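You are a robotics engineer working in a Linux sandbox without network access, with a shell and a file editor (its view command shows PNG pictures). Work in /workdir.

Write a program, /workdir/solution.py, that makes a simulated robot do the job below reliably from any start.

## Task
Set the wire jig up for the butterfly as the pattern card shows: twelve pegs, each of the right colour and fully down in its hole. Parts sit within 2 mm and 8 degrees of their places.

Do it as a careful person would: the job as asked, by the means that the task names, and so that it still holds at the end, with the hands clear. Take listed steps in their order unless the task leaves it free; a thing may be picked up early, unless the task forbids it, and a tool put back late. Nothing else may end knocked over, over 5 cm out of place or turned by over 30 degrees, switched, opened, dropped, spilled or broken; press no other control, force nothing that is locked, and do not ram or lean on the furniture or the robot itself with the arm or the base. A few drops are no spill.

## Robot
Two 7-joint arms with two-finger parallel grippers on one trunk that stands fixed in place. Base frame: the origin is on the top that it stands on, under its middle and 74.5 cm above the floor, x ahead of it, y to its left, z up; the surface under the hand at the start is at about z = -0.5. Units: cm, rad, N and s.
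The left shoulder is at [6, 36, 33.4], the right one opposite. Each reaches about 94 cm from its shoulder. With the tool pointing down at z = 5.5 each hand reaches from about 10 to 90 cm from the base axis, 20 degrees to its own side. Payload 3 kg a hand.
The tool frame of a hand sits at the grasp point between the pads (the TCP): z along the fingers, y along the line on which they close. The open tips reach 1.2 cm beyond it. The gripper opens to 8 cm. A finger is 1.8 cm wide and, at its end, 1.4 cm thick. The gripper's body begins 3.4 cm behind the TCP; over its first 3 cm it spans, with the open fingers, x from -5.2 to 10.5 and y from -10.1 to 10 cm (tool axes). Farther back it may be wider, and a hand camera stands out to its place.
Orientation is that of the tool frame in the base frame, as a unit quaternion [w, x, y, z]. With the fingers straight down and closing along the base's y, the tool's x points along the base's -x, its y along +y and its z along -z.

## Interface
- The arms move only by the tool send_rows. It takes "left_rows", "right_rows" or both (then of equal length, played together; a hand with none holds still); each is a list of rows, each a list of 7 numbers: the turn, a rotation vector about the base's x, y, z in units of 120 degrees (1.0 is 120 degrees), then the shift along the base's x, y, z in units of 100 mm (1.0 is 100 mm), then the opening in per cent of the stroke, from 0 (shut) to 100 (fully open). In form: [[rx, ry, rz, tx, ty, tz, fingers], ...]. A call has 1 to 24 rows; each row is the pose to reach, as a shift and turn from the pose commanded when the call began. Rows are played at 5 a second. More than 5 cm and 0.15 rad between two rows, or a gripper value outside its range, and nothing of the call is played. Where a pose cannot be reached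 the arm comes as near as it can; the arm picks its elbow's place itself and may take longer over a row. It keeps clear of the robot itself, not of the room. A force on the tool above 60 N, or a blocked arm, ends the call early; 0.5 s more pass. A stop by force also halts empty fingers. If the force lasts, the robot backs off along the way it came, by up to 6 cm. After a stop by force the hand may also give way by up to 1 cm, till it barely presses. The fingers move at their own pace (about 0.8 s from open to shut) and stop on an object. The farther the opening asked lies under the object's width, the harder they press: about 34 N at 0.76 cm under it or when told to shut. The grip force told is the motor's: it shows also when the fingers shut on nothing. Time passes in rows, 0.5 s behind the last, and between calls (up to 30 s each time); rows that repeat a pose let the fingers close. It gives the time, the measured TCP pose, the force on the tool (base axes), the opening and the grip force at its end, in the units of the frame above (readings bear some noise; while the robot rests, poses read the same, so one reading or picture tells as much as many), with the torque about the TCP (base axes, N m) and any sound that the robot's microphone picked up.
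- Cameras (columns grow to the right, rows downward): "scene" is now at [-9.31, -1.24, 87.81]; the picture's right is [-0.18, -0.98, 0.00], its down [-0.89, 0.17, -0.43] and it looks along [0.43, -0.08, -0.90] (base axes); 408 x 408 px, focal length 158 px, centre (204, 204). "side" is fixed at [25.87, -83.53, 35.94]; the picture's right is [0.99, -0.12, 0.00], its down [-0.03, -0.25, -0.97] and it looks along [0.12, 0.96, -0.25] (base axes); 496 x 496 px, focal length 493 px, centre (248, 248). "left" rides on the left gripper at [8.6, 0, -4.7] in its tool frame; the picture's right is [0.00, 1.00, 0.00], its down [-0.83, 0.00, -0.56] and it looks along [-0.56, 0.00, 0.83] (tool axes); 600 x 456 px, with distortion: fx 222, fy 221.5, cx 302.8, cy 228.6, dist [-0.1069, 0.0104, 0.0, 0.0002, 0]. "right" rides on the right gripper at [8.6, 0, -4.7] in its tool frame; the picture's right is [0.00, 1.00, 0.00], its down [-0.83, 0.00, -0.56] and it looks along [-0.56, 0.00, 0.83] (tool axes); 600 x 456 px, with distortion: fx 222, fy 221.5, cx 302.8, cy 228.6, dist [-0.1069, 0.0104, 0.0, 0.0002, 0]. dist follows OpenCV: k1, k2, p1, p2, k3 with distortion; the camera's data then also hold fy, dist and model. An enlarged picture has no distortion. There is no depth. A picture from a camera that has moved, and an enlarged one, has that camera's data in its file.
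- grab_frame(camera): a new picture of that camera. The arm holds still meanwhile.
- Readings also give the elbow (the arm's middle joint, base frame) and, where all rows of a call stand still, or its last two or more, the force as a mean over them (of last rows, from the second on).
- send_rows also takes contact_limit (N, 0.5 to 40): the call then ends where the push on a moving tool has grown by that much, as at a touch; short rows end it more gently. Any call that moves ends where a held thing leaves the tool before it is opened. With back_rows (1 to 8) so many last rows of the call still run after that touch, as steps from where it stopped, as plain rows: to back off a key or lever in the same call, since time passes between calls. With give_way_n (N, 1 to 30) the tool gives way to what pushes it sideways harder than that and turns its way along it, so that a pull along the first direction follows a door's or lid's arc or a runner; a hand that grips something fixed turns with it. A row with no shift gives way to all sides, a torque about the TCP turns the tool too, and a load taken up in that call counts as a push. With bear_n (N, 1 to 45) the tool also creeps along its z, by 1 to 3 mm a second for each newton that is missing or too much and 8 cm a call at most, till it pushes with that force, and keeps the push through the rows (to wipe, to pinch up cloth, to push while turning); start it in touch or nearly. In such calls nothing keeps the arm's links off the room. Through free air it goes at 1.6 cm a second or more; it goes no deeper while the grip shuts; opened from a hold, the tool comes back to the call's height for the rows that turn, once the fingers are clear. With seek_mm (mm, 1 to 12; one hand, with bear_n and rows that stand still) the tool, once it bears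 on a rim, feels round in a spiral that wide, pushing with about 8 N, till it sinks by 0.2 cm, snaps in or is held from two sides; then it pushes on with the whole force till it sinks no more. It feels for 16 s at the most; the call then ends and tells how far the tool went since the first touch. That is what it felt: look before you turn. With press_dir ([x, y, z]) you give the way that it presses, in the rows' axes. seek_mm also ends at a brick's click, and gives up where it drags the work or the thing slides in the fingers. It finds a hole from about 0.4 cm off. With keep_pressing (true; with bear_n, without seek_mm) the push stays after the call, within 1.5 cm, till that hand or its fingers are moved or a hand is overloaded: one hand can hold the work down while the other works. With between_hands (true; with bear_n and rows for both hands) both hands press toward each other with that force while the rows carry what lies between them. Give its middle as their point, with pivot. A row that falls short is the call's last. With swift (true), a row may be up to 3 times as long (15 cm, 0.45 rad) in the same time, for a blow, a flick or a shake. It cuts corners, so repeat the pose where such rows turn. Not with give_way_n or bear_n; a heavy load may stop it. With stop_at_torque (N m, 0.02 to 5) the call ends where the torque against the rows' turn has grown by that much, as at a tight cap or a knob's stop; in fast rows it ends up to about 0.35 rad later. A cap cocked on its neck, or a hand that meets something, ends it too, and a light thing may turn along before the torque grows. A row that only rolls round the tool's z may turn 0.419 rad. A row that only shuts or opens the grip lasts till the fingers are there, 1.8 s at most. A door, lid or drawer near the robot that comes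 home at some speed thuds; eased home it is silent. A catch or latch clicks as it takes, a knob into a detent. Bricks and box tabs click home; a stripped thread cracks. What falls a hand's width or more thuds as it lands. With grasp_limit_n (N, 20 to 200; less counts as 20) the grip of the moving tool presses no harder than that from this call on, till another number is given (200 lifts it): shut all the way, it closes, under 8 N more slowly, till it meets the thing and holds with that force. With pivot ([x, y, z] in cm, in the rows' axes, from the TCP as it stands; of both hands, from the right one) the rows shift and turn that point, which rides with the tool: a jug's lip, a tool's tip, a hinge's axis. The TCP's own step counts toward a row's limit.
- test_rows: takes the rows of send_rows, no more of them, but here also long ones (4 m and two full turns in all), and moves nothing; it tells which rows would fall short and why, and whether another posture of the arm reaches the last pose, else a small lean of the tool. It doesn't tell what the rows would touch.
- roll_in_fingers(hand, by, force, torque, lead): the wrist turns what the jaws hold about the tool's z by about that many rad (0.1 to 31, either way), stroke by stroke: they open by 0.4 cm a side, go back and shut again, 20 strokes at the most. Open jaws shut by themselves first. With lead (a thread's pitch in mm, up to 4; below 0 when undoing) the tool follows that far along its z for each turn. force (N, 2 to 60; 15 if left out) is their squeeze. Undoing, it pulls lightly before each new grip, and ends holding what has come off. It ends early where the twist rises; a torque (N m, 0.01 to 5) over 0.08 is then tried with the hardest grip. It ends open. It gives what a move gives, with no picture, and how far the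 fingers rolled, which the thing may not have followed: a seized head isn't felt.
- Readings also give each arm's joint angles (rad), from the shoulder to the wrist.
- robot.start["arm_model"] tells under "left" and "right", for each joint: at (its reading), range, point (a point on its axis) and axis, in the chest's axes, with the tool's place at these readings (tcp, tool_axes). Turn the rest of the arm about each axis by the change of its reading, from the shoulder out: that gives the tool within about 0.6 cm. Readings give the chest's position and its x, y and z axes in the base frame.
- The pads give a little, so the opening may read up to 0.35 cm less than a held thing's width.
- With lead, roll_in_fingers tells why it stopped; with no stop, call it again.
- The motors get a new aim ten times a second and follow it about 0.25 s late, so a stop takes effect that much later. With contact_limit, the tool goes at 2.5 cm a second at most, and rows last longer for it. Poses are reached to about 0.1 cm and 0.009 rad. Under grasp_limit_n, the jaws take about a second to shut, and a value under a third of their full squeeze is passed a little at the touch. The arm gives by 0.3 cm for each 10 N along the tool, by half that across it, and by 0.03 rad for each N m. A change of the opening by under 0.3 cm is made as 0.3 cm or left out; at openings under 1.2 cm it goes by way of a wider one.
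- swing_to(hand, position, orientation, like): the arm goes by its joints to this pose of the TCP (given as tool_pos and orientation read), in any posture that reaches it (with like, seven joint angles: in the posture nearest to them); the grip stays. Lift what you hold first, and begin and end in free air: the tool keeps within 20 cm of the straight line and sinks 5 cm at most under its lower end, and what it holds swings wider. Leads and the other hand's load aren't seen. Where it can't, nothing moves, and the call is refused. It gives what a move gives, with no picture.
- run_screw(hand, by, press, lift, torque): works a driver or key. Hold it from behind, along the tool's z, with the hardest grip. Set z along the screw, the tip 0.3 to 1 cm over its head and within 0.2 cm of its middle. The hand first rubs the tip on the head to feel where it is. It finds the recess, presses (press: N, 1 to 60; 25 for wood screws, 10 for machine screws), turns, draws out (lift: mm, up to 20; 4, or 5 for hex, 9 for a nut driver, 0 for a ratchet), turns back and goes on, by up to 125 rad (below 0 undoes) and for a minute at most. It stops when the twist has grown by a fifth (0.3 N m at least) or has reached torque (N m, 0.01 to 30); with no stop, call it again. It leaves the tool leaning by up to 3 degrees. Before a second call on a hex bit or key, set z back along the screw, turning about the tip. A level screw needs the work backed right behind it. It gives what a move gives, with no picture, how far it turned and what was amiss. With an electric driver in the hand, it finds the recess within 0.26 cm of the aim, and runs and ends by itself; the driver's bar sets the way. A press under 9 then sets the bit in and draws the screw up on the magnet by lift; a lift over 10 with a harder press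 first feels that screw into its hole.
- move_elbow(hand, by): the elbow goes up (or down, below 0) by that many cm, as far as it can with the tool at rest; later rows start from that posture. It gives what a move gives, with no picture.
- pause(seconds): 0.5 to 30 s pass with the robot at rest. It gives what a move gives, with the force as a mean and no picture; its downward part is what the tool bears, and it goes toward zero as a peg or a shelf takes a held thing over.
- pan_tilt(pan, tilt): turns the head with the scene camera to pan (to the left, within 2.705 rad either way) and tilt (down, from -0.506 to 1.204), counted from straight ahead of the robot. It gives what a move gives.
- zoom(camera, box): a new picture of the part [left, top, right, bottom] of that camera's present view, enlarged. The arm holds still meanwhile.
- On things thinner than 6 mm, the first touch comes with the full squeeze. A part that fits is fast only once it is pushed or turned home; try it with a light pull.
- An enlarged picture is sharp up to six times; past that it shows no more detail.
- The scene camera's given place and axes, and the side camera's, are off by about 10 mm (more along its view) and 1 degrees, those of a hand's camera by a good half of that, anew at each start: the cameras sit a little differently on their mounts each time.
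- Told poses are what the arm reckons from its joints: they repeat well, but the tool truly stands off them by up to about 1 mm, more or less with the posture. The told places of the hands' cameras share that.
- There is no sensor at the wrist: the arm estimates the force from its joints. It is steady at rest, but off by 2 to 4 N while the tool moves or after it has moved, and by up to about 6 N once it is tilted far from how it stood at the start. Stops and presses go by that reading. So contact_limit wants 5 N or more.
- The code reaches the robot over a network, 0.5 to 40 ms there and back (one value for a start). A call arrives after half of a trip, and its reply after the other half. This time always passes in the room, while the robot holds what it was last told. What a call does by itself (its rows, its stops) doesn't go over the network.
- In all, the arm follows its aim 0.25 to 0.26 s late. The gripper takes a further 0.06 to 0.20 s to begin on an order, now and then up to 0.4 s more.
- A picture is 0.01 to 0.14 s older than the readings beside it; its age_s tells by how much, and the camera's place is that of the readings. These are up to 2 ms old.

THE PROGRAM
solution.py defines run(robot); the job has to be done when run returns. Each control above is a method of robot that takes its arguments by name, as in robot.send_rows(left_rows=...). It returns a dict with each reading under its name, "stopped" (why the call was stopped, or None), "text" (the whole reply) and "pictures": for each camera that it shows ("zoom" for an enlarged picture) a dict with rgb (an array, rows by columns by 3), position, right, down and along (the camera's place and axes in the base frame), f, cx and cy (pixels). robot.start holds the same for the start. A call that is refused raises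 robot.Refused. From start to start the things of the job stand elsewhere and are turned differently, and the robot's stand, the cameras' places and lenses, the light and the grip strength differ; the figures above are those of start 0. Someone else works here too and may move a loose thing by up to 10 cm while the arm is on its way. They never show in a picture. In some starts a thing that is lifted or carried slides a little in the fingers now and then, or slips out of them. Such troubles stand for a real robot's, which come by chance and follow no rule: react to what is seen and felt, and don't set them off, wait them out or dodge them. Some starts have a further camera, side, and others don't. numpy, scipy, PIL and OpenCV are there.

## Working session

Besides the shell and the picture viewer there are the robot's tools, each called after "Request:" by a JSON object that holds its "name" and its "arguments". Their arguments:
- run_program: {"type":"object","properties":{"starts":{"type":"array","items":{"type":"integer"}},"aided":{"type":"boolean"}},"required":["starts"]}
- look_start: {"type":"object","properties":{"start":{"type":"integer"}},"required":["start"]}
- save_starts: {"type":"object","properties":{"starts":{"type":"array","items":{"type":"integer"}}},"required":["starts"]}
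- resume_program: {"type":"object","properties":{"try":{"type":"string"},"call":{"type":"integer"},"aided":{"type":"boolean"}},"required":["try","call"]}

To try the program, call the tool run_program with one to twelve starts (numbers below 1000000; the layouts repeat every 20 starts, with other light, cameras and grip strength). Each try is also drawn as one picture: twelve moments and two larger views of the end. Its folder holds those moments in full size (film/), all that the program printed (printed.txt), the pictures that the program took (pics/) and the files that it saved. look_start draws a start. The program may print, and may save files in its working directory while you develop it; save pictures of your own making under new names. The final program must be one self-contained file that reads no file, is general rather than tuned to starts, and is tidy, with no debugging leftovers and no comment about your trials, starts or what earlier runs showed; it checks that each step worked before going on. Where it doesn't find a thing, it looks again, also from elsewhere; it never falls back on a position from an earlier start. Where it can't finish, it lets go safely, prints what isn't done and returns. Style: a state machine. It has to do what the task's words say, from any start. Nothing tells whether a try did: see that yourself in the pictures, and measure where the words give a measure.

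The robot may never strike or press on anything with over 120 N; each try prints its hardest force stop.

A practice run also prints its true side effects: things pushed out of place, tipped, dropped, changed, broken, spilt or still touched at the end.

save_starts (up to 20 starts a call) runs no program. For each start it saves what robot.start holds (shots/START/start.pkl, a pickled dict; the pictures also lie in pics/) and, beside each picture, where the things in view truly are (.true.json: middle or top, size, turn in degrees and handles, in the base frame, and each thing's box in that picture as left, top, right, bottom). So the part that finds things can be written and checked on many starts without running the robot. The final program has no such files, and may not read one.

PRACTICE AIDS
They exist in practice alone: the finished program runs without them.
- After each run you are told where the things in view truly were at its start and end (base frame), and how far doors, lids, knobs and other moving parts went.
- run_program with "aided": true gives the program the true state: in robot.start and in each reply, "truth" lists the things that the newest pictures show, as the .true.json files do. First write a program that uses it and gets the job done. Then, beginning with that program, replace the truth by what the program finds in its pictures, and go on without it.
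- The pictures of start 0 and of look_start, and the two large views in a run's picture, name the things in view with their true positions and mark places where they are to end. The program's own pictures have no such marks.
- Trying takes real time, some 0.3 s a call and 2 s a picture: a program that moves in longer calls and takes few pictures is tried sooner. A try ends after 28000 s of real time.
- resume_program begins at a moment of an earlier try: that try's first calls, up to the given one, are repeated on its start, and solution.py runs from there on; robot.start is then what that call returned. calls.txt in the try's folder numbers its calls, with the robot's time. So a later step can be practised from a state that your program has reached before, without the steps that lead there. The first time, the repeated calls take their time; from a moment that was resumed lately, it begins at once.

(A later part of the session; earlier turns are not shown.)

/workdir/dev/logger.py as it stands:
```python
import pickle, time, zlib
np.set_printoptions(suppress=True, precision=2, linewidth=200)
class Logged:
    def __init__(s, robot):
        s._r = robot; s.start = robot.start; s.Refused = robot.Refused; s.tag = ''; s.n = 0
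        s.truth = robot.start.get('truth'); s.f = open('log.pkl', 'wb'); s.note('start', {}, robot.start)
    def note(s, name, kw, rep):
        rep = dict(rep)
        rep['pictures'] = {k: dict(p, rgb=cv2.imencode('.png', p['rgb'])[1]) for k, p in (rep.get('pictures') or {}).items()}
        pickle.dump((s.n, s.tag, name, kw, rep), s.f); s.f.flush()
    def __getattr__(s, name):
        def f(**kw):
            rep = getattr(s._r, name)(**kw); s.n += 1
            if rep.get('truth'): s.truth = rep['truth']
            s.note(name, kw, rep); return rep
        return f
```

```bash
cd /workdir && sed -n 1,420p src/f_job.py
```

```text
# ---------------------------------------------------------------------------- the job

class State(Enum):
    CLEAR = auto()
    FIND_JIG = auto()
    READ_CARD = auto()
    CALIBRATE = auto()
    SURVEY = auto()
    SEARCH = auto()
    CHOOSE = auto()
    INSPECT = auto()
    GRIP = auto()
    HAND_OVER = auto()
    LAY_DOWN = auto()
    INSERT = auto()
    VERIFY = auto()
    RECOVER = auto()
    FINISH = auto()
    DONE = auto()


class Job:
    """The state machine. Each state is the method of its name and gives the next state."""

    def __init__(self, robot):
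        readings = dict(robot.start)
        self.arm, self.other = Arm(robot, "left", readings), Arm(robot, "right", readings)
        self.scene = Scene()
        self.peg = self.node = None
        self.views, self.trouble_spots = [], []
        self.setbacks = self.picks = self.searches = self.misses = 0
        self.surveyed = False

    def run(self):
        state = State.CLEAR
        while state is not State.DONE:
            try:
                state = getattr(self, state.name.lower())()
            except Setback as setback:
                print(f"{state.name}: {setback}")
                self.setbacks += 1
                state = State.RECOVER if self.setbacks < MOST_SETBACKS else State.FINISH

    # ------------------------------------------------------------------------ states

    def clear(self):
        """Takes both hands up and out of the way."""
        for arm in (self.other, self.arm):
            arm.go(arm.pose.not_below(38))
            arm.swing(Pose(arm.own(PARK)))
            arm.parked = True
        return State.FIND_JIG

    def find_jig(self):
        """Looks from one place after another until the jig and its lettering are seen."""
        scene = self.scene
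        for arm, place in itertools.product(self.usable_arms(), OVERVIEWS):
            self.use(arm)
            self.view_from(Pose(arm.own(place)))
            level = scene.jig.top[2] if scene.jig else JIG_SIZE[2]
            sighting = find_jig(arm.look(), level)
            if not sighting and scene.jig:
                sighting = find_jig(arm.look(scene.jig.top, 17), level)
            if sighting:
                scene.jig = sighting.jig
                if not arm.calibrated:
                    arm.white = jig_white(arm.look(), scene.jig)
                    arm.zoom_white = jig_white(arm.look(scene.jig.top, 13), scene.jig)
                return State.READ_CARD
        return State.FINISH

    def read_card(self):
        """Reads the pattern, and where the card stands."""
        for arm, (place, pitch) in itertools.product(self.usable_arms(), CARD_VIEWS):
            self.use(arm)
            self.view_from(Pose(arm.own(place), 0, pitch))
            card = find_card(arm.look(), self.scene.jig.table_z)
            if card:
                self.scene.card = card
                break
        if not self.scene.card:
            return State.FINISH
        return State.SURVEY if self.arm.calibrated and self.other.calibrated else State.CALIBRATE

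    def calibrate(self):
        """Finds how a camera sits on its hand, from pictures of the jig's holes."""
        if self.arm.calibrated:
            self.use(self.other)
            return State.FIND_JIG
        arm, top = self.arm, self.scene.jig.top
        sightings = []
        for offset, yaw, pitch in (((0, 0, 24), 0, 0), ((0, 0, 13), 0.9, 0), ((3, -5, 9), 0, 0),
                                   ((0, 0, 13), -0.9, 0), ((2, -2, 13), -1.0, 0.5)):
            self.travel(arm.roomy(Pose(top + arm.own(offset), arm.side * yaw, pitch)))
            sightings.append(find_jig(arm.look(), top[2]))
        if sum(sighting is None for sighting in sightings) > 1:
            raise Setback("the jig's holes were not seen from all sides")
        mount, jig, misfit = fit_mount([sighting for sighting in sightings if sighting])
        if misfit > 0.6:
            raise Setback("the pictures of the jig do not fit together")
        arm.mount, arm.calibrated, self.scene.jig = mount, True, jig
        if not self.other.calibrated:
            self.use(self.other)
        return State.FIND_JIG

    def survey(self):
        """Finds the loose pegs, and sees whether those that were set still stand in their holes."""
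        arm, scene = self.arm, self.scene
        wide, close = [], []
        for offset in ((-3, 9, 19), (6, -2, 19), (-4, -14, 19)):
            self.view_from(Pose(scene.jig.top + arm.own(offset), 0, 0.25))
            wide.append(arm.look())
            close.append(arm.look(scene.jig.top + UP, 11.5))
        scene.slabs = find_board(wide, scene.jig)
        scene.loose = find_pegs(wide + close, scene.could_hold_peg)
        self.follow_jig(close[-1])
        scene.filled = {node for node in scene.filled
                        if self.stands(scene.seated(node), close, slack=0.35)}
        pegs, scene.loose = scene.loose, []
        self.add_loose(pegs)
        self.surveyed = True
        return State.CHOOSE

    def search(self):
        """Looks over the whole table for pegs that are missing."""
        self.searches += 1
        for arm in self.usable_arms():
            self.use(arm)
            views = []
            for place, pitch in SEARCH_VIEWS:
                with suppress(Setback):
                    self.view_from(Pose(arm.own(place), 0, pitch))
                    views.append(arm.look())
            self.add_loose(find_pegs(views, self.scene.could_hold_peg))
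        return State.CHOOSE

    def choose(self):
        """Decides what is to become of the peg in the hand, or which peg to take next."""
        held = self.arm.held
        if held:
            self.misses += 1
            if self.misses > 3 or abs(held.axis[1]) > 0.5:
                return State.LAY_DOWN
            return State.INSERT if abs(lean(held)) < MOST_LEAN else State.HAND_OVER
        options = [(peg, arm) for peg in self.scene.loose for arm in (self.arm, self.other)
                   if self.scene.open_holes(peg.colour) and arm.reaches(peg.middle)
                   and self.troubles(peg) < 4]
        if options and self.picks < MOST_PICKS:
            self.peg, arm = min(options, key=lambda option: self.rank(*option))
            self.use(arm)
            self.scene.loose.remove(self.peg)
            self.picks, self.misses = self.picks + 1, 0
            return State.INSPECT
        if not self.surveyed:
            return State.SURVEY
        return State.SEARCH if self.scene.open_holes() and self.searches < 3 else State.FINISH

    def inspect(self):
        """Measures the chosen peg from both sides and from close by."""
        arm, scene = self.arm, self.scene
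        self.trouble_spots.append(self.peg.middle)
        grasp = self.plan_grasp(lift=5)
        arm.opening, self.views = grasp.opening, []
        for aside, height in ((8, 13), (-8, 13), (0, 5)):
            place = grasp.pose.shifted(aside * grasp.pose.axes[:, 1]).raised(height)
            way = self.route(arm.roomy(place) if aside else place)
            if way:
                arm.go(*way)
                self.views.append(arm.look(self.peg.middle, 3.2))
        if len(self.views) < 2:
            raise Setback(f"the {self.peg.colour} peg cannot be seen from two sides")
        self.peg = measure_peg(self.views, self.peg)
        if sum(agreement(view, self.peg) > 0.4 for view in self.views) < 2:
            raise Setback(f"the {self.peg.colour} peg is not where it was seen")
        for node in scene.open_holes(self.peg.colour):
            if self.peg.tilt < 0.1 and length(self.peg.middle - scene.seated(node).middle) < 0.2:
                scene.filled.add(node)
                self.trouble_spots.pop()
                return State.CHOOSE
        return State.GRIP

    def grip(self):
        """Goes onto the peg, measures it once more between the fingers, takes it and lifts it."""
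        arm, peg = self.arm, self.peg
        grasp = self.plan_grasp(lift=0)
        arm.opening, self.surveyed = grasp.opening, False
        self.travel(grasp.pose.raised(2))
        if arm.feel(grasp.pose):
            if arm.pose.place[2] - grasp.pose.place[2] > 0.3:
                raise Setback(f"the fingers met something on the way to the {peg.colour} peg")
            arm.go(arm.pose.raised(0.1))
        arm.shut_on(fit_peg([*self.views, arm.look(peg.middle)], peg, SHIFTS, 0), grasp.width)
        self.rise(arm)
        self.trouble_spots.pop()
        return State.CHOOSE

    def hand_over(self):
        """Passes the peg to the other hand, which is held level to take it by its crown."""
        giver, taker = self.arm, self.other
        meeting = self.plan_meeting()
        waiting = meeting and offer_pose(giver.held, meeting, 6)
        if not waiting:
            return State.LAY_DOWN
        self.travel(waiting)
        giver.unwind()
        self.unpark(taker)
        taker.opening = 2 * giver.held.radius + 1.2
        taker.go(Pose(taker.pose.place, meeting.yaw), meeting)
        try:
            self.pass_peg(meeting)
        finally:
            self.other.release()
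            giver.go(waiting)
        self.park(self.other)
        return State.CHOOSE

    def lay_down(self):
        """Puts the peg on a free part of the table, where it can be taken in a better way."""
        arm = self.arm
        pose = self.plan_laying()
        self.travel(pose.raised(2))
        arm.feel(pose.raised(-0.4), stride=0.3, force=6)
        arm.release()
        self.rise(arm)
        return State.SURVEY

    def insert(self):
        """Carries the peg to its hole, looks at both once more and pushes it home."""
        def height():
            return arm.pose.place[2] - seat.place[2]

        arm, scene = self.arm, self.scene
        self.node, seat = self.plan_seat()
        self.travel(seat.raised(4))
        self.follow_jig(arm.look())
        self.check_hold()
        seat = seat_pose(arm.held, scene.jig.hole(self.node), seat.yaw)
        if arm.feel(seat.raised(STEM + 0.5)):
            raise Setback(f"something is in the way above hole {hole_name(self.node)}")
        touched = arm.feel(seat.raised(-0.6), stride=0.2)
        if height() > 0.7:
            arm.stay(bear_n=10, seek_mm=2 + 2 * self.misses, press_dir=[0, 0, -1])
        if 0.25 < height() <= 0.7:
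            arm.feel(arm.pose.raised(-1.5), stride=0.15, force=25)
        if not touched or arm.reading("width") < 0.8:
            raise Setback(f"the peg did not come to rest in hole {hole_name(self.node)}")
        if height() > 0.5:
            self.rise(arm)
            return State.CHOOSE
        self.peg = scene.seated(self.node, arm.held.colour)
        arm.release()
        self.surveyed = False
        return State.VERIFY

    def verify(self):
        """Sees whether the peg stands fully down in the hole."""
        self.arm.go(self.arm.pose.raised(5))
        if not self.stands(self.peg, [self.arm.look(self.peg.middle)], slack=0.2):
            raise Setback(f"the peg does not stand in hole {hole_name(self.node)}")
        if self.node in self.scene.card.pattern:
            self.scene.filled.add(self.node)
        else:
            self.scene.loose.append(self.peg)
        return State.CHOOSE

    def recover(self):
        """Draws the hands back, so that everything can be looked at anew."""
        for arm in (self.other, self.arm):
            if arm.opening == 0 and (not arm.held or arm.reading("width") < 0.8):
                arm.release()
        self.park(self.other)
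        self.unpark(self.arm)
        self.withdraw(self.arm)
        return State.FIND_JIG

    def finish(self):
        """Lets go, takes the hands clear and tells what is left undone."""
        for step in (self.recover, lambda: self.arm.held and self.lay_down(),
                     lambda: self.park(self.arm)):
            with suppress(Setback):
                step()
        if not self.scene.card:
            print("Not done: the jig or the pattern card was not found, so no peg is set.")
        elif self.scene.open_holes():
            print("Not done:", ", ".join(f"{self.scene.card.pattern[node]} peg in {hole_name(node)}"
                                         for node in self.scene.open_holes()))
        else:
            print("All pegs are set as the card shows.")
        return State.DONE

    # ------------------------------------------------------------------------ deciding

    def usable_arms(self):
        return [self.arm] if self.arm.held else [self.arm, self.other]

    def troubles(self, peg):
        """How often taking a peg at this place has not led on."""
        return sum(length(spot - peg.middle) < 1.5 for spot in self.trouble_spots)

    def rank(self, peg, arm):
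        """Pegs in the way come first, then those that could topple; hands change seldom."""
        scene = self.scene
        upright = peg.upright
        setter = arm if upright else self.other if arm is self.arm else self.arm
        direct = any(setter.reaches(scene.jig.hole(node)) for node in scene.open_holes(peg.colour))
        stored = any(block.outside(peg.middle) < 0 for block in scene.slabs[1:])
        own_side = arm.side * (peg.middle - scene.jig.top)[1] > 0
        return (self.troubles(peg), scene.jig.outside(peg.middle) > 0, not direct,
                own_side != self.troubles(peg) % 2, arm is not self.arm, not upright, stored,
                peg.middle[0])

    def gets_to(self, pose):
        """Whether the hand can come down to this pose, with some play toward the other arm's foot."""
        arm = self.arm
        hub = arm.own((*HUB[:2], 18))
        nearer = pose.shifted(0.7 * unit((self.other.shoulder - pose.place) * FLAT))
        return abs(arm.twist(pose)) < 2.9 and arm.can_go(
            Pose(hub, arm.pose.yaw), Pose(hub, pose.yaw), nearer.raised(7), nearer, pose)

    def plan_grasp(self, lift):
        """The best way to take the chosen peg, of those that are free down to this lift."""
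        def room(grasp, height):
            points = grasp.pose.raised(height).carries(shapes[grasp.opening])
            return self.scene.room(points, floor=self.peg.lowest() + 0.4)

        ways, tried = grasps(self.peg), set()
        shapes = {opening: hand_points(opening) for opening in {grasp.opening for grasp in ways}}
        for grasp in sorted(ways, key=lambda grasp: grasp.cost - min(room(grasp, 0), 0.5)):
            if room(grasp, lift) > 0.05 and grasp.pose not in tried:
                if self.gets_to(grasp.pose):
                    return grasp
                tried.add(grasp.pose)
        raise Setback(f"there is no room to take the {self.peg.colour} peg")

    def plan_laying(self):
        """The pose for laying the held peg down, so that it can be taken again by its shoulder."""
        arm, scene = self.arm, self.scene
        spots = filter(arm.reaches, scene.free_spots())
        for spot, yaw in itertools.product(spots, (0, -arm.side * np.pi / 2, np.pi)):
            poses = laying_pose(arm.held, spot, yaw + np.pi), Pose(spot, yaw).raised(FINGER_TIP)
            if all(scene.room(pose.carries(hand_points(4))) > 0.8 and self.gets_to(pose)
                   for pose in poses):
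                return poses[0]
        raise Setback("there is no free place to lay the peg down")

    def plan_meeting(self):
        """The pose in which the other hand can wait for a peg, or None."""
        poses = [Pose(self.other.own(place), self.other.side * MEETING_YAW, -np.pi / 2)
                 for place in MEETING_PLACES]
        return next((pose for pose in poses if self.scene.room(pose.carries(hand_points(4))) > 0),
                    None)

    def plan_seat(self):
        """The hole for the held peg and the hand's pose there.

        The hand fills the holes from its far side on. Where it gets to none of them, it takes a
        spare hole from which the other hand can carry on.
        """
        arm, scene, held = self.arm, self.scene, self.arm.held
        hole = scene.jig.hole
        points = np.vstack([hand_points(2 * held.radius + 0.8), held.rims])
        spare = [node for node in map(tuple, NODES.tolist()) if node not in scene.card.pattern]
        nodes = sorted(scene.open_holes(held.colour), key=lambda node: -arm.span(hole(node)))
        nodes += sorted(spare, key=lambda node: abs(hole(node)[1]) + abs(hole(node)[0] - GATE[0]) / 4)
        for node in (node for node in nodes if arm.reaches(hole(node))):
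            poses = [seat_pose(held, hole(node), yaw) for yaw in YAWS]
            rooms = {pose: scene.room(pose.carries(points), floor=np.inf) for pose in poses
                     if abs(arm.twist(pose)) < 2.6}
            for pose in sorted(rooms, key=lambda pose: 0.1 * abs(pose.yaw) - min(rooms[pose], 0.5)):
                if rooms[pose] > 0.3 and self.gets_to(pose):
                    return node, pose
        raise Setback(f"no hole is free for the {held.colour} peg")

    # ------------------------------------------------------------------------ checking

    def add_loose(self, pegs):
        for peg in pegs:
            if all(known.distance(peg.middle) > 0 for known in self.scene.pegs()):
                self.scene.loose.append(peg)

    def stands(self, wanted, views, slack):
        """Whether the views show a peg, crown up, where this one is wanted."""
        peg = fit_peg(views, wanted, SHIFTS[:len(views) + 1], 0)
        self.dbg = (peg.colour, peg.middle - wanted.middle, np.array([agreement(view, peg) for view in views]))
        return (np.median([agreement(view, peg) for view in views]) > 0.45
                and sum(stem_evidence(view, peg.reversed()) for view in views) <= 0
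                and length(peg.middle - wanted.middle) < slack)

    def follow_jig(self, view):
        """Measures the jig anew in a picture that the hand has just taken."""
        arm = self.arm
        hand = cKDTree(arm.pose.carries(arm.points()))

        def hidden(holes):
            lines = holes[..., None, :] + ((view.place - holes)[..., None, :]
                                           * np.linspace(0, 0.72, 45)[:, None])
            gaps = [peg.distance(lines) for peg in self.scene.pegs()]
            return np.min([hand.query(lines, distance_upper_bound=1)[0] - 0.2, *gaps], (0, -1)) < 0.3

        jig = follow_jig(view, self.scene.jig, hidden)
        if jig is None:
            raise Setback("the jig is not where it was seen")
        self.scene.jig = jig

    def check_hold(self):
        """Sees whether the peg is still in the fingers, and how far it has slid in them."""
        arm = self.arm
        peg = arm.held.moved(*arm.frame)
        view = arm.look(peg.middle)
        if arm.reading("width") < 0.8:
            raise Setback(f"the {peg.colour} peg has slipped out of the fingers")
        slid = max((Peg(peg.colour, peg.middle + slide * UP, peg.axis)
                    for slide in np.arange(-1.5, 1.1, 0.05)), key=lambda fit: end_support(view, fit))
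        self.dbg = np.array([end_support(view, peg), end_support(view, slid), (slid.middle - peg.middle)[2]])
        if end_support(view, slid) > end_support(view, peg) + 0.25:
            arm.held = slid.relative_to(*arm.frame)

    # ------------------------------------------------------------------------ moving

    def use(self, arm):
```

```bash
cd /workdir && sed -n 420,900p src/f_job.py
```

```text
    def use(self, arm):
        """Makes this the working arm, with the other one out of its way."""
        if arm is not self.arm:
            self.park(self.arm)
            self.arm, self.other = arm, self.arm
        self.unpark(arm)

    def unpark(self, arm):
        if arm.parked:
            arm.parked = False
            arm.swing(Pose(arm.own(GATE)))

    def park(self, arm):
        if arm.parked:
            return
        if self.arm.parked or self.other.parked:
            self.withdraw(arm)
        else:
            arm.go(Pose(arm.own(GATE), arm.pose.yaw))
        arm.swing(Pose(arm.own(PARK)))
        arm.parked = True

    def withdraw(self, arm):
        """Takes the hand up to the middle of the workplace."""
        self.rise(arm)
        arm.go(arm.roomy(arm.pose.not_below(12)), Pose(arm.own(HUB), arm.pose.yaw))
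        arm.swing(Pose(arm.own(HUB)))

    def safe_height(self, arm, pose):
        """The lowest height at which the hand, turned as in this pose, passes over all pegs."""
        if not self.scene.jig:
            return pose.place[2]
        return self.scene.ceiling() + pose.place[2] - pose.carries(arm.points())[:, 2].min()

    def rise(self, arm):
        """Lifts the hand clear of the pegs, and turns it down if it is held out for the other."""
        pose = arm.pose
        if pose.pitch < -0.55:
            arm.go(Pose(pose.place, pose.yaw))
        elif pose.place[2] < self.safe_height(arm, pose) - 0.2:
            arm.go(pose.not_below(self.safe_height(arm, pose)))

    def route(self, goal):
        """A way over the pegs and past the card to the goal, or to as near above it; or None."""
        arm, card = self.arm, self.scene.card
        self.rise(arm)
        start, goal = arm.pose, goal.not_below(self.safe_height(arm, goal))
        ways = [[goal]]
        for z in (12, 20, 32):
            hub = arm.own((*HUB[:2], z))
            ways += [[start.not_below(z), *via, goal.not_below(z), goal]
                     for via in ([], [Pose(hub, start.yaw), Pose(hub, goal.yaw)])]
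        points = arm.points()
        for way in ways:
            swept = np.vstack([pose.carries(points) for pose in arm.steps(way)])
            if (not card or card.distance(swept).min() > 0.3) and arm.can_go(*way):
                return way
        return None

    def travel(self, goal):
        way = self.route(goal)
        if not way:
            raise Setback(f"the {self.arm.name} hand finds no free way")
        self.arm.go(*way)

    def view_from(self, pose):
        self.travel(self.arm.roomy(pose))
        self.arm.unwind()

    def pass_peg(self, meeting):
        """Feeds the peg in between the waiting fingers, whose arm then becomes the working one."""
        giver, taker = self.arm, self.other
        for distance in (2, 0):
            self.check_hold()
            offer = offer_pose(giver.held, meeting, distance)
            if not offer or giver.feel(offer):
                raise Setback("the peg did not get between the fingers of the other hand")
        taker.shut_on(giver.held.moved(*giver.frame), 2 * giver.held.radius)
        self.arm, self.other, self.misses = taker, giver, 0


def run(robot):
    Job(robot).run()
```

```bash
cd /workdir && cat src/c_pegs.py; cat dev/build.sh dev/tr.sh; ls dev runs | head -100
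```

```text
# ---------------------------------------------------------------------------- pegs and board

def edge_gaps(view, peg, coarse):
    """Points round the peg's outline, their normals, and how far out the picture has the edge.

    The coarse edge is where the peg's colour ends, the fine one where colours change most.
    """
    points, normals = peg.outline(view.place)
    steps = np.linspace(-1, 1, 31) * (0.7 if coarse else 0.15 + 1.5 * view.pixel(peg.middle))
    samples = points[:, None] + steps[:, None] * normals[:, None]
    if coarse:
        evidence = np.cumsum(view.sample(view.masks[peg.colour], samples) - 0.4, axis=1)
    else:
        evidence = length(ndimage.gaussian_filter(view.sample(view.shades, samples), (0.7, 1.2, 0),
                                                  order=(0, 1, 0), mode="nearest"))
    best = evidence.argmax(1)
    found = (best > 0) & (best < len(steps) - 1) & (evidence.max(1) > 0.02)
    return points[found], normals[found], steps[best[found]]


def fit_peg(views, peg, freedoms, coarse_rounds=4):
    """Fits the peg to its edges. Freedoms are the shifts and turns that it may take, to scale."""
    for coarse in [True] * coarse_rounds + [False] * 3:
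        system = []
        for view in views:
            points, normals, gaps = edge_gaps(view, peg, coarse)
            effects = np.hstack([normals, np.cross(points - peg.middle, normals)]) @ freedoms.T
            tolerance = (0.1 if coarse else 0.01) + view.pixel(peg.middle) / 2
            system.append(np.column_stack([effects, gaps]) / tolerance)
        effects, gaps = np.vstack(system)[:, :-1], np.vstack(system)[:, -1]
        weights = np.ones(len(gaps))
        for _ in range(6):
            x = np.linalg.solve(effects.T * weights @ effects + np.eye(len(freedoms)),
                                effects.T * weights @ gaps)
            weights = 1 / (1 + (effects @ x - gaps) ** 2)
        shift, rotation = np.split(x @ freedoms, 2)
        peg = Peg(peg.colour, peg.middle + shift, turn(rotation) @ peg.axis)
    return peg


def agreement(view, peg, coarse=False):
    """The share of the peg's outline that the picture bears out; none without its colour."""
    points, _ = peg.outline(view.place)
    inner = peg.middle + (points - peg.middle)[:, None] * np.array([[0.3], [0.6], [0.8]])
    if view.sample(view.masks[peg.colour], inner).mean() < 0.35:
        return 0.0
    gaps = edge_gaps(view, peg, coarse)[2]
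    tolerance = (0.25 if coarse else 0.04) + 0.7 * view.pixel(peg.middle)
    return np.sum(np.abs(gaps) < tolerance) / len(points)


def end_support(view, peg):
    """How strong the edges are, from 0 to 1, along the upper and lower end of the outline."""
    points, normals = peg.outline(view.place)
    shades = view.sample(view.shades, points + np.reshape([-0.06, 0.06], (2, 1, 1)) * normals)
    return np.average(np.minimum(length(shades[0] - shades[1]) / 0.6, 1),
                      weights=normals[:, 2] ** 2)


def stem_evidence(view, peg):
    """Above zero if a rod shows where the stem would be, below if none does, zero if hidden."""
    sight = unit(view.place - peg.tip)
    spine = peg.shoulder + np.outer(np.linspace(0.15, 0.9, 9), peg.axis)
    sideways = np.outer(np.linspace(-0.42, 0.42, 15), unit(np.cross(peg.axis, sight)))
    shades = view.sample(view.shades, spine[:, None] + sideways)
    contrast = length(shades[:, 4:-4, None] - shades[:, None, [0, -1]]).min(2).mean(1)
    sight_lines = spine[:, None] + np.outer(np.arange(0.8, 4, 0.2), sight)
    clear = (peg.distance(sight_lines).min(1) > 0) & view.shows(spine)
    return min(np.percentile(contrast[clear], 30) - 0.3, 0.3) if clear.sum() >= 4 else 0.0


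def measure_peg(views, guess):
    """Fits a peg in whatever way it lies, and sees at which end its stem is."""
    def merit(fit):
        return np.mean([agreement(view, fit) for view in views])

    colour = guess.colour
    free = max((fit_peg(views, Peg(colour, guess.middle, axis), ANY_WAY, 7)
                for axis in (guess.axis, (1, 0, 0), (1, 1, 0), (0, 1, 0), (-1, 1, 0))), key=merit)
    bonuses = {free: 0, fit_peg(views, Peg(colour, guess.middle), SHIFTS): 0.08}
    if abs(free.axis[2]) < 0.4:
        bonuses[fit_peg(views, Peg(colour, free.middle, free.axis * FLAT), LEVEL, 0)] = 0.08
    peg = max(bonuses, key=lambda fit: merit(fit) + bonuses[fit])
    peg = max(peg, peg.reversed(), key=lambda way: sum(stem_evidence(view, way) for view in views)
              - 0.01 * way.axis[2])
    return fit_peg(views, peg, SHIFTS, 0)


def crossings(views, colour):
    """Where the lines of sight to patches of this colour from two places meet, with both lines."""
    lines = [(view.place, ray) for view in views for ray in view.rays(view.patches(colour))]
    for (a, ray_a), (b, ray_b) in itertools.combinations(lines, 2):
        if length(a - b) > 5 and ray_a @ ray_b < 0.99:
            s, t = np.linalg.lstsq(np.column_stack([ray_a, -ray_b]), b - a, rcond=None)[0]
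            if min(s, t) > 12 and length(a + s * ray_a - b - t * ray_b) < 0.5:
                yield (a + s * ray_a + b + t * ray_b) / 2, [(a, ray_a), (b, ray_b)]


def find_pegs(views, possible):
    """All pegs that the views show at places that are possible."""
    pegs = []
    for colour in RADIUS:
        def votes(crossing):
            return sum(int(view.sample(view.masks[colour], crossing[0][None, None])[0, 0])
                       for view in views)

        found = []
        candidates = [crossing for crossing in crossings(views, colour) if possible(crossing[0])]
        for point, lines in sorted(candidates, key=votes, reverse=True):
            if any(length(np.cross(peg.middle - eye, ray)) < peg.radius
                   for peg in found for eye, ray in lines):
                continue
            peg = measure_peg([view for view in views if view.shows(point, 0)], Peg(colour, point))
            if (sum(agreement(view, peg, coarse=True) > 0.6 for view in views) >= 2
                    and all(other.distance(peg.middle) > 0 for other in found)):
                found.append(peg)
        pegs += found
    return pegs


def find_board(views, jig):
    """The board under the jig and the two wooden blocks on it, found by the blocks' tops."""
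    cell, top_z = 0.25, jig.board_z + BLOCK_SIZE[2]
    flat = np.stack(np.meshgrid(np.arange(-150, 151), np.arange(-80, 81), 0), -1)[:, :, 0] * cell
    outside = Slab([BLOCK_OFFSET, 0, 0], 0, BLOCK_SIZE).outside(np.abs(flat[48:-48, 54:-54]))
    template = np.select([outside < 0, outside < 1.25], [0.5, -1]).astype(np.float32)
    woodiness = [view.masks["wood"] * view.smooth[..., 0] for view in views]
    square = np.stack(np.meshgrid(np.arange(-170, 171), np.arange(-170, 171), 0), -1)[:, :, 0] * cell
    origin = np.array([*jig.top[:2], top_z])
    plan = np.mean([view.sample(wood, origin + square) for view, wood in zip(views, woodiness)], 0)
    matches = []
    for yaw in np.radians(np.arange(0, 180, 0.5)):
        points = flat @ turn(yaw * UP).T
        turned = cv2.remap(plan, (points[..., :2] / cell + 170).astype(np.float32), None, cv2.INTER_LINEAR)
        _, score, _, (x, y) = cv2.minMaxLoc(cv2.matchTemplate(turned, template, cv2.TM_CCORR))
        matches.append((score, yaw, origin + points[y + 32, x + 96]))
    _, yaw, middle = max(matches, key=lambda match: match[0])
    board = Slab(middle - BLOCK_SIZE[2] * UP, yaw, BOARD_SIZE)
    return [board] + [Slab(middle + side * BLOCK_OFFSET * board.axes[:, 0], yaw, BLOCK_SIZE)
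                      for side in (-1, 1)]


#!/bin/sh
cd /workdir; if [ "$1" = final ]; then cat src/*.py > solution.py; else cat src/*.py dev/logger.py dev/hooks.py $@ > solution.py; fi; python3 -m py_compile solution.py; wc -l solution.py
#!/bin/sh
# tr.sh run from to
sed 's/np.float64//g; s/array//g' /workdir/runs/$1/trace.txt | awk -v a=$2 -v b=$3 '$1>=a && $1<=b' | grep -v CHOOSE | cut -c1-170
dev:
base.py
build.sh
e1.py
e2.py
e3.py
e4.py
ed.py
elbow.py
hooks.py
joints.py
kin.py
load.py
logger.py
loose.py
pix.pkl
sheet.py
show.py
t_cal.py
t_col.py
t_f.py
t_geo.py
t_h.py
t_h2.py
t_h3.py
t_i.py
t_p.py
t_pix.py
t_pix2.py
t_s.py
t_sheet.py
t_v.py
t_z.py
tr.sh
txt.py
zw.pkl

runs:
003_start3
004_start0
005_start8
005_start9
007_start1
007_start5
008_start1
008_start5
009_start10
009_start13
009_start14
009_start16
009_start19
009_start27
009_start29
009_start3
009_start32
009_start8
010_start0
010_start16
011_start14
011_start16
011_start3
011_start5
011_start8
011_start9
012_start1
012_start12
012_start14
012_start19
012_start3
012_start5
012_start8
012_start9
```

```bash
cd /workdir && dev/tr.sh 012_start8 370 660 | cut -c1-220
```

```text
377    peg blue [ 24.43 -17.1    2.39] err [ 0.03 -0.   -0.01] tilt 0/0 [ 0.  0. -1.] [0.98 0.98 0.98]
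377 GRIP left t 293.9
378    grasp [ 24.43 -17.1    3.59] 0 0.0 2.5 3.5 0.0
381    feel False [0.05 0.   0.02] [-0.1 -0.2  0.9]
385 INSERT left t 300.2
386    seat H6 [29.57 -7.98  3.81] 0
390    jig [26.99 -1.25  2.05] -102.81
391    hold [1. 1. 0.] [ 0.02 -0.    0.65] [29.52 -7.99  6.63] err [ 0.02 -0.09 -0.07] tilt 0/0
392    feel False [ 0.05 -0.07 -0.05] [ 0.4 -0.8  0.9]
393    feel True [ 0.04 -0.01  1.47] [ 0.1 -0.3  0.2]
395 VERIFY left t 325.4
398    set False ('blue', ([ 0.21, -0.03,  0.  ]), ([0.97]))
398 !! VERIFY: the peg does not stand in hole H6
398 RECOVER left t 327.3
400 FIND_JIG left t 330.3
405    jig [27.28 -1.23  2.06] -103.45
405 READ_CARD left t 332.9
410 SURVEY left t 336.0
426    jig [27.26 -1.25  2.03] -103.57
426    set False ('yellow', ([ 0.19,  0.03, -0.28]), ([0.5 , 0.52, 0.5 ]))
426    filled 7 loose 5
426       blue [29.8  -8.02  2.53] err [-0.   -0.02 -0.07] tilt 0/0
426       green [ 28.06 -22.92   2.38] err [ 0.06 -0.12 -0.02] tilt 0/0
426       yellow [33.53 -0.68  3.45] err [-0.07  0.02  0.85] tilt 171/0
426       yellow [ 29.15 -18.24   2.39] err [ 0.05 -0.04 -0.01] tilt 0/0
426       yellow [ 18.2  -25.09   1.24] err [-0.1  -0.19  0.34] tilt 120/90
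426 INSPECT left t 345.0
427    grasp [29.8  -8.02  3.73] 0 0.0 2.5 3.5 0.0
439    peg blue [29.81 -8.02  2.55] err [ 0.01 -0.02 -0.05] tilt 0/0 [ 0.  0. -1.] [0.98 1.   1.  ]
443 INSPECT right t 364.0
444    grasp [33.44 -0.69  4.29] 0 0.0 1.2 2.2 0.22
456    peg yellow [33.64 -0.76  2.58] err [ 0.04 -0.06 -0.02] tilt 0/0 [ 0.  0. -1.] [0.9  0.95 0.95]
460 INSPECT left t 379.6
461    grasp [ 28.06 -22.92   3.58] 0 0.0 1.6 2.6 0.0
473    peg green [ 28.04 -22.86   2.37] err [ 0.04 -0.06 -0.03] tilt 0/0 [ 0.  0. -1.] [0.98 0.83 0.98]
473 GRIP left t 388.5
474    grasp [ 28.04 -22.86   3.57] 0 0.0 1.6 2.6 0.0
477    feel False [-0.11 -0.01 -0.01] [-0.3  0.   1.2]
481 INSERT left t 394.4
482    seat E3 [25.21 -0.78  3.79] 0
486    jig [27.28 -1.25  2.04] -103.55
487    hold [0.95 0.95 0.  ] [-0.1   0.    0.66] [25.28 -0.81  6.55] err [ 0.08 -0.01 -0.05] tilt 0/0
488    feel False [-0.02  0.04 -0.01] [-0.3  0.1  0.2]
489    feel True [0.04 0.01 0.58] [ 0.3 -0.5  0.9]
490 VERIFY left t 403.7
493    set True ('green', ([0.03, 0.01, 0.  ]), ([1.]))
493 INSPECT left t 405.6
494    grasp [ 29.15 -18.24   3.59] 0 0.0 1.2 2.2 0.0
506    peg yellow [ 29.14 -18.2    2.38] err [ 0.04  0.   -0.02] tilt 3/0 [ 0.04 -0.01 -1.  ] [0.88 0.85 1.  ]
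506 GRIP left t 413.4
507    grasp [ 29.06 -18.19   3.58] 0 0.0 1.2 2.2 0.0
510    feel False [-0.    0.02 -0.02] [-0.7 -0.7  1. ]
514 INSERT left t 419.7
515    seat F7 [32.63 -4.6   3.78] 0
519    jig [27.28 -1.25  2.03] -103.53
520    hold [1.   1.   0.05] [-0.04 -0.    0.63] [32.65 -4.67  6.55] err [ 0.05 -0.07 -0.05] tilt 0/3
521    feel False [0.03 0.05 0.03] [ 0.5 -1.5  1.2]
522    feel True [ 0.1  -0.    0.63] [0.7 0.8 1.9]
523 VERIFY left t 428.4
526    set True ('yellow', ([0.03, 0.01, 0.  ]), ([0.92]))
526 INSPECT left t 430.4
531    grasp [ 18.24 -24.87   2.11] -100 0 1.2 2.2 0.49
546    peg yellow [ 18.32 -24.91   0.78] err [ 0.02 -0.01 -0.12] tilt 90/90 [0.21 0.98 0.  ] [0.9  0.87]
546 GRIP left t 437.7
547    grasp [ 18.44 -24.38   1.53] -102 0.0 1.2 2.2 0.0
550    feel False [-0.03  0.02  0.02] [-0.6 -0.4  1.2]
554 HAND_OVER left t 444.4
561    hold [0.82 0.86 0.1 ] [-1.13  0.    0.79] [26.66 10.09 19.95] err [ 0.06 -0.11 -0.15] tilt 90/90
562    feel False [ 0.    0.03 -0.01] [0.3 0.6 0.2]
564    hold [0.82 0.89 0.1 ] [-1.13  0.    0.79] [28.4   6.51 20.01] err [-0.   -0.09 -0.09] tilt 90/90
565    feel False [ 0.04 -0.   -0.  ] [-0.2  0.4 -0.3]
570 INSERT right t 470.7
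571    seat D6 [31.67 -0.25  4.35] -10
576    jig [27.29 -1.31  2.09] -103.58
577    hold [ 0.75  0.96 -0.05] [ 0.04 -0.    1.22] [31.67 -0.26  6.6 ] err [-0.03 -0.06  0.1 ] tilt 0/0
578    feel False [-0.02  0.02 -0.01] [-0.1 -2.1  1.1]
579    feel True [-0.04  0.08  0.73] [ 0.6 -2.3  0.4]
580 VERIFY right t 484.6
583    set False ('yellow', ([0.05, 0.06, 0.  ]), ([0.87]))
583 !! VERIFY: the peg does not stand in hole D6
583 RECOVER right t 486.7
585 FIND_JIG right t 491.5
590    jig [27.28 -1.3   2.09] -103.52
590 READ_CARD right t 494.1
595 SURVEY right t 497.2
611    jig [27.29 -1.29  2.09] -103.54
611    set False ('yellow', ([ 0.11, -0.04, -0.24]), ([0.63, 0.62, 0.58]))
611    set False ('yellow', ([-0.06,  0.02, -0.06]), ([0.42, 0.42, 0.5 ]))
611    filled 9 loose 3
611       yellow [31.77 -0.25  3.4 ] err [ 0.07 -0.05  0.8 ] tilt 180/0
611       yellow [32.55 -4.59  3.59] err [-0.15  0.01  0.99] tilt 171/0
611       yellow [33.66 -0.83  3.48] err [ 0.06 -0.13  0.88] tilt 180/0
611 INSPECT right t 507.0
612    grasp [31.77 -0.25  4.25] -10 0.0 1.2 1.7 0.34
624    peg yellow [31.68 -0.27  2.64] err [-0.02 -0.07  0.04] tilt 0/0 [ 0.  0. -1.] [1.   0.9  0.95]
624 GRIP right t 517.7
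625    grasp [31.68 -0.27  3.84] -10 0.0 1.2 1.7 0.12
628    feel False [-0.    0.03 -0.02] [ 1.5 -1.5  2.6]
632 INSERT right t 524.8
633    seat D6 [31.63 -0.28  3.82] -10
637    jig [27.3  -1.31  2.09] -103.55
638    hold [1. 1. 0.] [-0.02 -0.    0.63] [31.66 -0.26  7.58] err [ 0.06 -0.06  0.08] tilt 0/0
639    feel False [0.01 0.03 0.02] [ 1.  -2.6  2.1]
640    feel True [0.01 0.05 0.63] [ 1.8 -2.4  3.3]
641 VERIFY right t 533.0
644    set False ('yellow', ([0.03, 0.01, 0.  ]), ([0.93]))
644 !! VERIFY: the peg does not stand in hole D6
644 RECOVER right t 535.0
646 FIND_JIG right t 538.0
651    jig [27.26 -1.31  2.08] -103.51
651 READ_CARD right t 540.6
656 SURVEY right t 543.9
```

```bash
cd /workdir && cat dev/t_i.py dev/t_f.py dev/hooks.py dev/logger.py; O=1 python3 dev/t_i.py 012_start8 582-583 643-644 598-611
```

```text
# show zooms/frames of a run between calls a and b, with overlays of believed peg
exec(open('/workdir/dev/t_f.py').read().split("if __name__")[0])
L=load('runs/'+sys.argv[1]); rs=[tuple(map(int,x.split('-'))) for x in sys.argv[2:]]; ims=[]
for e in L:
    if any(r[0]<=e[0]<=r[-1] for r in rs) and e[2] in('zoom','grab_frame'):
        j,v=job_at(L,e[0]); im=overlay(v,1,None,[j.arm.held.moved(*j.arm.frame)] if j.arm.held else [j.peg] if j.peg else []) if os.environ.get('O') else v.picture['rgb'].copy()
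        cv2.putText(im,f'{e[0]} {e[1]} {e[3]["camera"]}',(5,20),0,0.6,(255,255,0),2); ims.append(im)
tile(ims,3)
exec(open('/workdir/dev/load.py').read())
class R: pass
def job_at(L,n0):
    for e in L:
        n,tag,name,kw,rep=e
        if name=='state': st=rep
        elif 'left_tool_pos' in rep: rd=rep
        if n==n0 and name!='state': break
    r=R(); r.start=L[0][4]; j=Job(r); j.arm.readings.update(rd)
    if st['arm']!=j.arm.name: j.arm,j.other=j.other,j.arm
    for a in (j.arm,j.other):
        a.mount,a.white,a.zoom_white,h=st['arms'][a.name]; a.held=h and Peg(*h); a.opening=0 if h else a.reading('width')
    s=j.scene; s.jig=st['jig'] and Jig(*st['jig']); s.card=st['card'] and Card(*st['card']); s.filled=st['filled']; s.loose=[Peg(*p) for p in st['loose']]; j.peg=st['peg'] and Peg(*st['peg'])
    a=j.arm if kw.get('camera')==j.arm.name else j.other
    v=View(pic(e),a.mount,a.zoom_white if name=='zoom' else a.white) if rep['pictures'] else None
    return j,v
if __name__=='__main__':
    L=load(sys.argv[1]); ims=[]
    fj=follow_jig
    def follow_jig(view,jig,hidden):
        holes = jig.hole(WIDE_NODES, COUNTERSINK)
        gaps, indices = cKDTree(view.on_level(view.spots, holes[0, 0, 2])).query(holes)
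        in_sight = view.shows(holes, 8) & ~hidden(holes) & (unit(view.place - holes)[..., 2] > 0.5)
        found = in_sight & (gaps < 0.25)
        evidence = ndimage.convolve(2 * found - in_sight.astype(int), np.ones((7, 9), int))
        print((found&on_grid(WIDE_NODES)).sum(),evidence[10,10],evidence[3:-3,4:-4].max())
        im=cv2.resize(view.picture['rgb'],None,fx=1.5,fy=1.5)
        for h,s,f in zip(holes.reshape(-1,3),in_sight.ravel(),found.ravel()):
            if s: cv2.circle(im,tuple(((view.project(h)+.5)*1.5).astype(int).tolist()),6,(0,255,0) if f else (255,0,0),1)
        ims.append(im); return fj(view,jig,hidden)
    for n in sys.argv[2:]:
        j,v=job_at(L,int(n))
        with suppress(Setback): j.follow_jig(v)
    tile(ims,2)

import builtins, copy
def run(robot):
    robot = Logged(robot); job = Job(robot); out = open('trace.txt', 'w', buffering=1)
    def say(*a): builtins.print(robot.n, *a, file=out)
    def both(*a): say('!!', *a); builtins.print(robot.n, *[str(x)[:170] for x in a])
    globals()['print'] = both
    def near(p):
        T = [t for t in robot.truth or [] if t['name'] == p.colour + ' jig peg']; c = p.middle + p.axis * STEM / 2
        if not T: return c
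        t = min(T, key=lambda t: length(c - t['centre'])); return f"{c} err {c - t['centre']} tilt {np.degrees(p.tilt):.0f}/{t['tilt']}"
    def wrap_(name, state):
        f = getattr(job, name)
        def g(*a, **k):
            if state:
                robot.tag = name; say(name.upper(), job.arm.name, 't', job.arm.readings['time'])
                robot.note('state', {}, dict(arm=job.arm.name, arms={x.name: (x.mount, x.white, x.zoom_white, x.held and (x.held.colour, x.held.middle, x.held.axis)) for x in (job.arm, job.other)},
                           jig=job.scene.jig and (job.scene.jig.top, job.scene.jig.yaw), peg=job.peg and (job.peg.colour, job.peg.middle, job.peg.axis), filled=set(job.scene.filled),
                           loose=[(p.colour, p.middle, p.axis) for p in job.scene.loose], card=job.scene.card and (job.scene.card.middle, job.scene.card.axes, job.scene.jig.table_z, job.scene.card.pattern)))
            r = f(*a, **k); s = job.scene
            if name in ('find_jig', 'follow_jig', 'calibrate'): say('   jig', s.jig.top, round(np.degrees(s.jig.yaw), 2))
            if name in ('survey', 'search'):
                say('   filled', len(s.filled), 'loose', len(s.loose))
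                for p in s.loose: say('     ', p.colour, near(p))
            if name == 'inspect': say('   peg', job.peg.colour, near(job.peg), job.peg.axis, np.array([agreement(v, job.peg) for v in job.views]))
            if name == 'plan_grasp': say('   grasp', r.pose.place, round(np.degrees(r.pose.yaw)), r.pose.pitch, r.width, r.opening, round(r.cost, 2))
            if name == 'plan_seat': say('   seat', hole_name(r[0]), r[1].place, round(np.degrees(r[1].yaw)))
            if name == 'check_hold': say('   hold', getattr(job, 'dbg', ''), job.arm.held.middle, near(job.arm.held.moved(*job.arm.frame)))
            if name == 'stands' and (not r or robot.tag == 'verify'): say('   set', r, getattr(job, 'dbg', ''))
            return r
        setattr(job, name, g)
    for st in State:
        if st is not State.DONE: wrap_(st.name.lower(), True)
    for name in ('plan_grasp', 'plan_seat', 'check_hold', 'stands', 'follow_jig'): wrap_(name, False)
    feel = Arm.feel
    def feel_(self, pose, *a, **k):
        r = feel(self, pose, *a, **k); say('   feel', r, self.pose.place - pose.place, self.reading('ft_force')); return r
    Arm.feel = feel_
    if 'prepare' in globals(): prepare(job, robot, say)
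    job.run()
import pickle, time, zlib
np.set_printoptions(suppress=True, precision=2, linewidth=200)
class Logged:
    def __init__(s, robot):
        s._r = robot; s.start = robot.start; s.Refused = robot.Refused; s.tag = ''; s.n = 0
        s.truth = robot.start.get('truth'); s.f = open('log.pkl', 'wb'); s.note('start', {}, robot.start)
    def note(s, name, kw, rep):
        rep = dict(rep)
        rep['pictures'] = {k: dict(p, rgb=cv2.imencode('.png', p['rgb'])[1]) for k, p in (rep.get('pictures') or {}).items()}
        pickle.dump((s.n, s.tag, name, kw, rep), s.f); s.f.flush()
    def __getattr__(s, name):
        def f(**kw):
            rep = getattr(s._r, name)(**kw); s.n += 1
            if rep.get('truth'): s.truth = rep['truth']
            s.note(name, kw, rep); return rep
        return f
```

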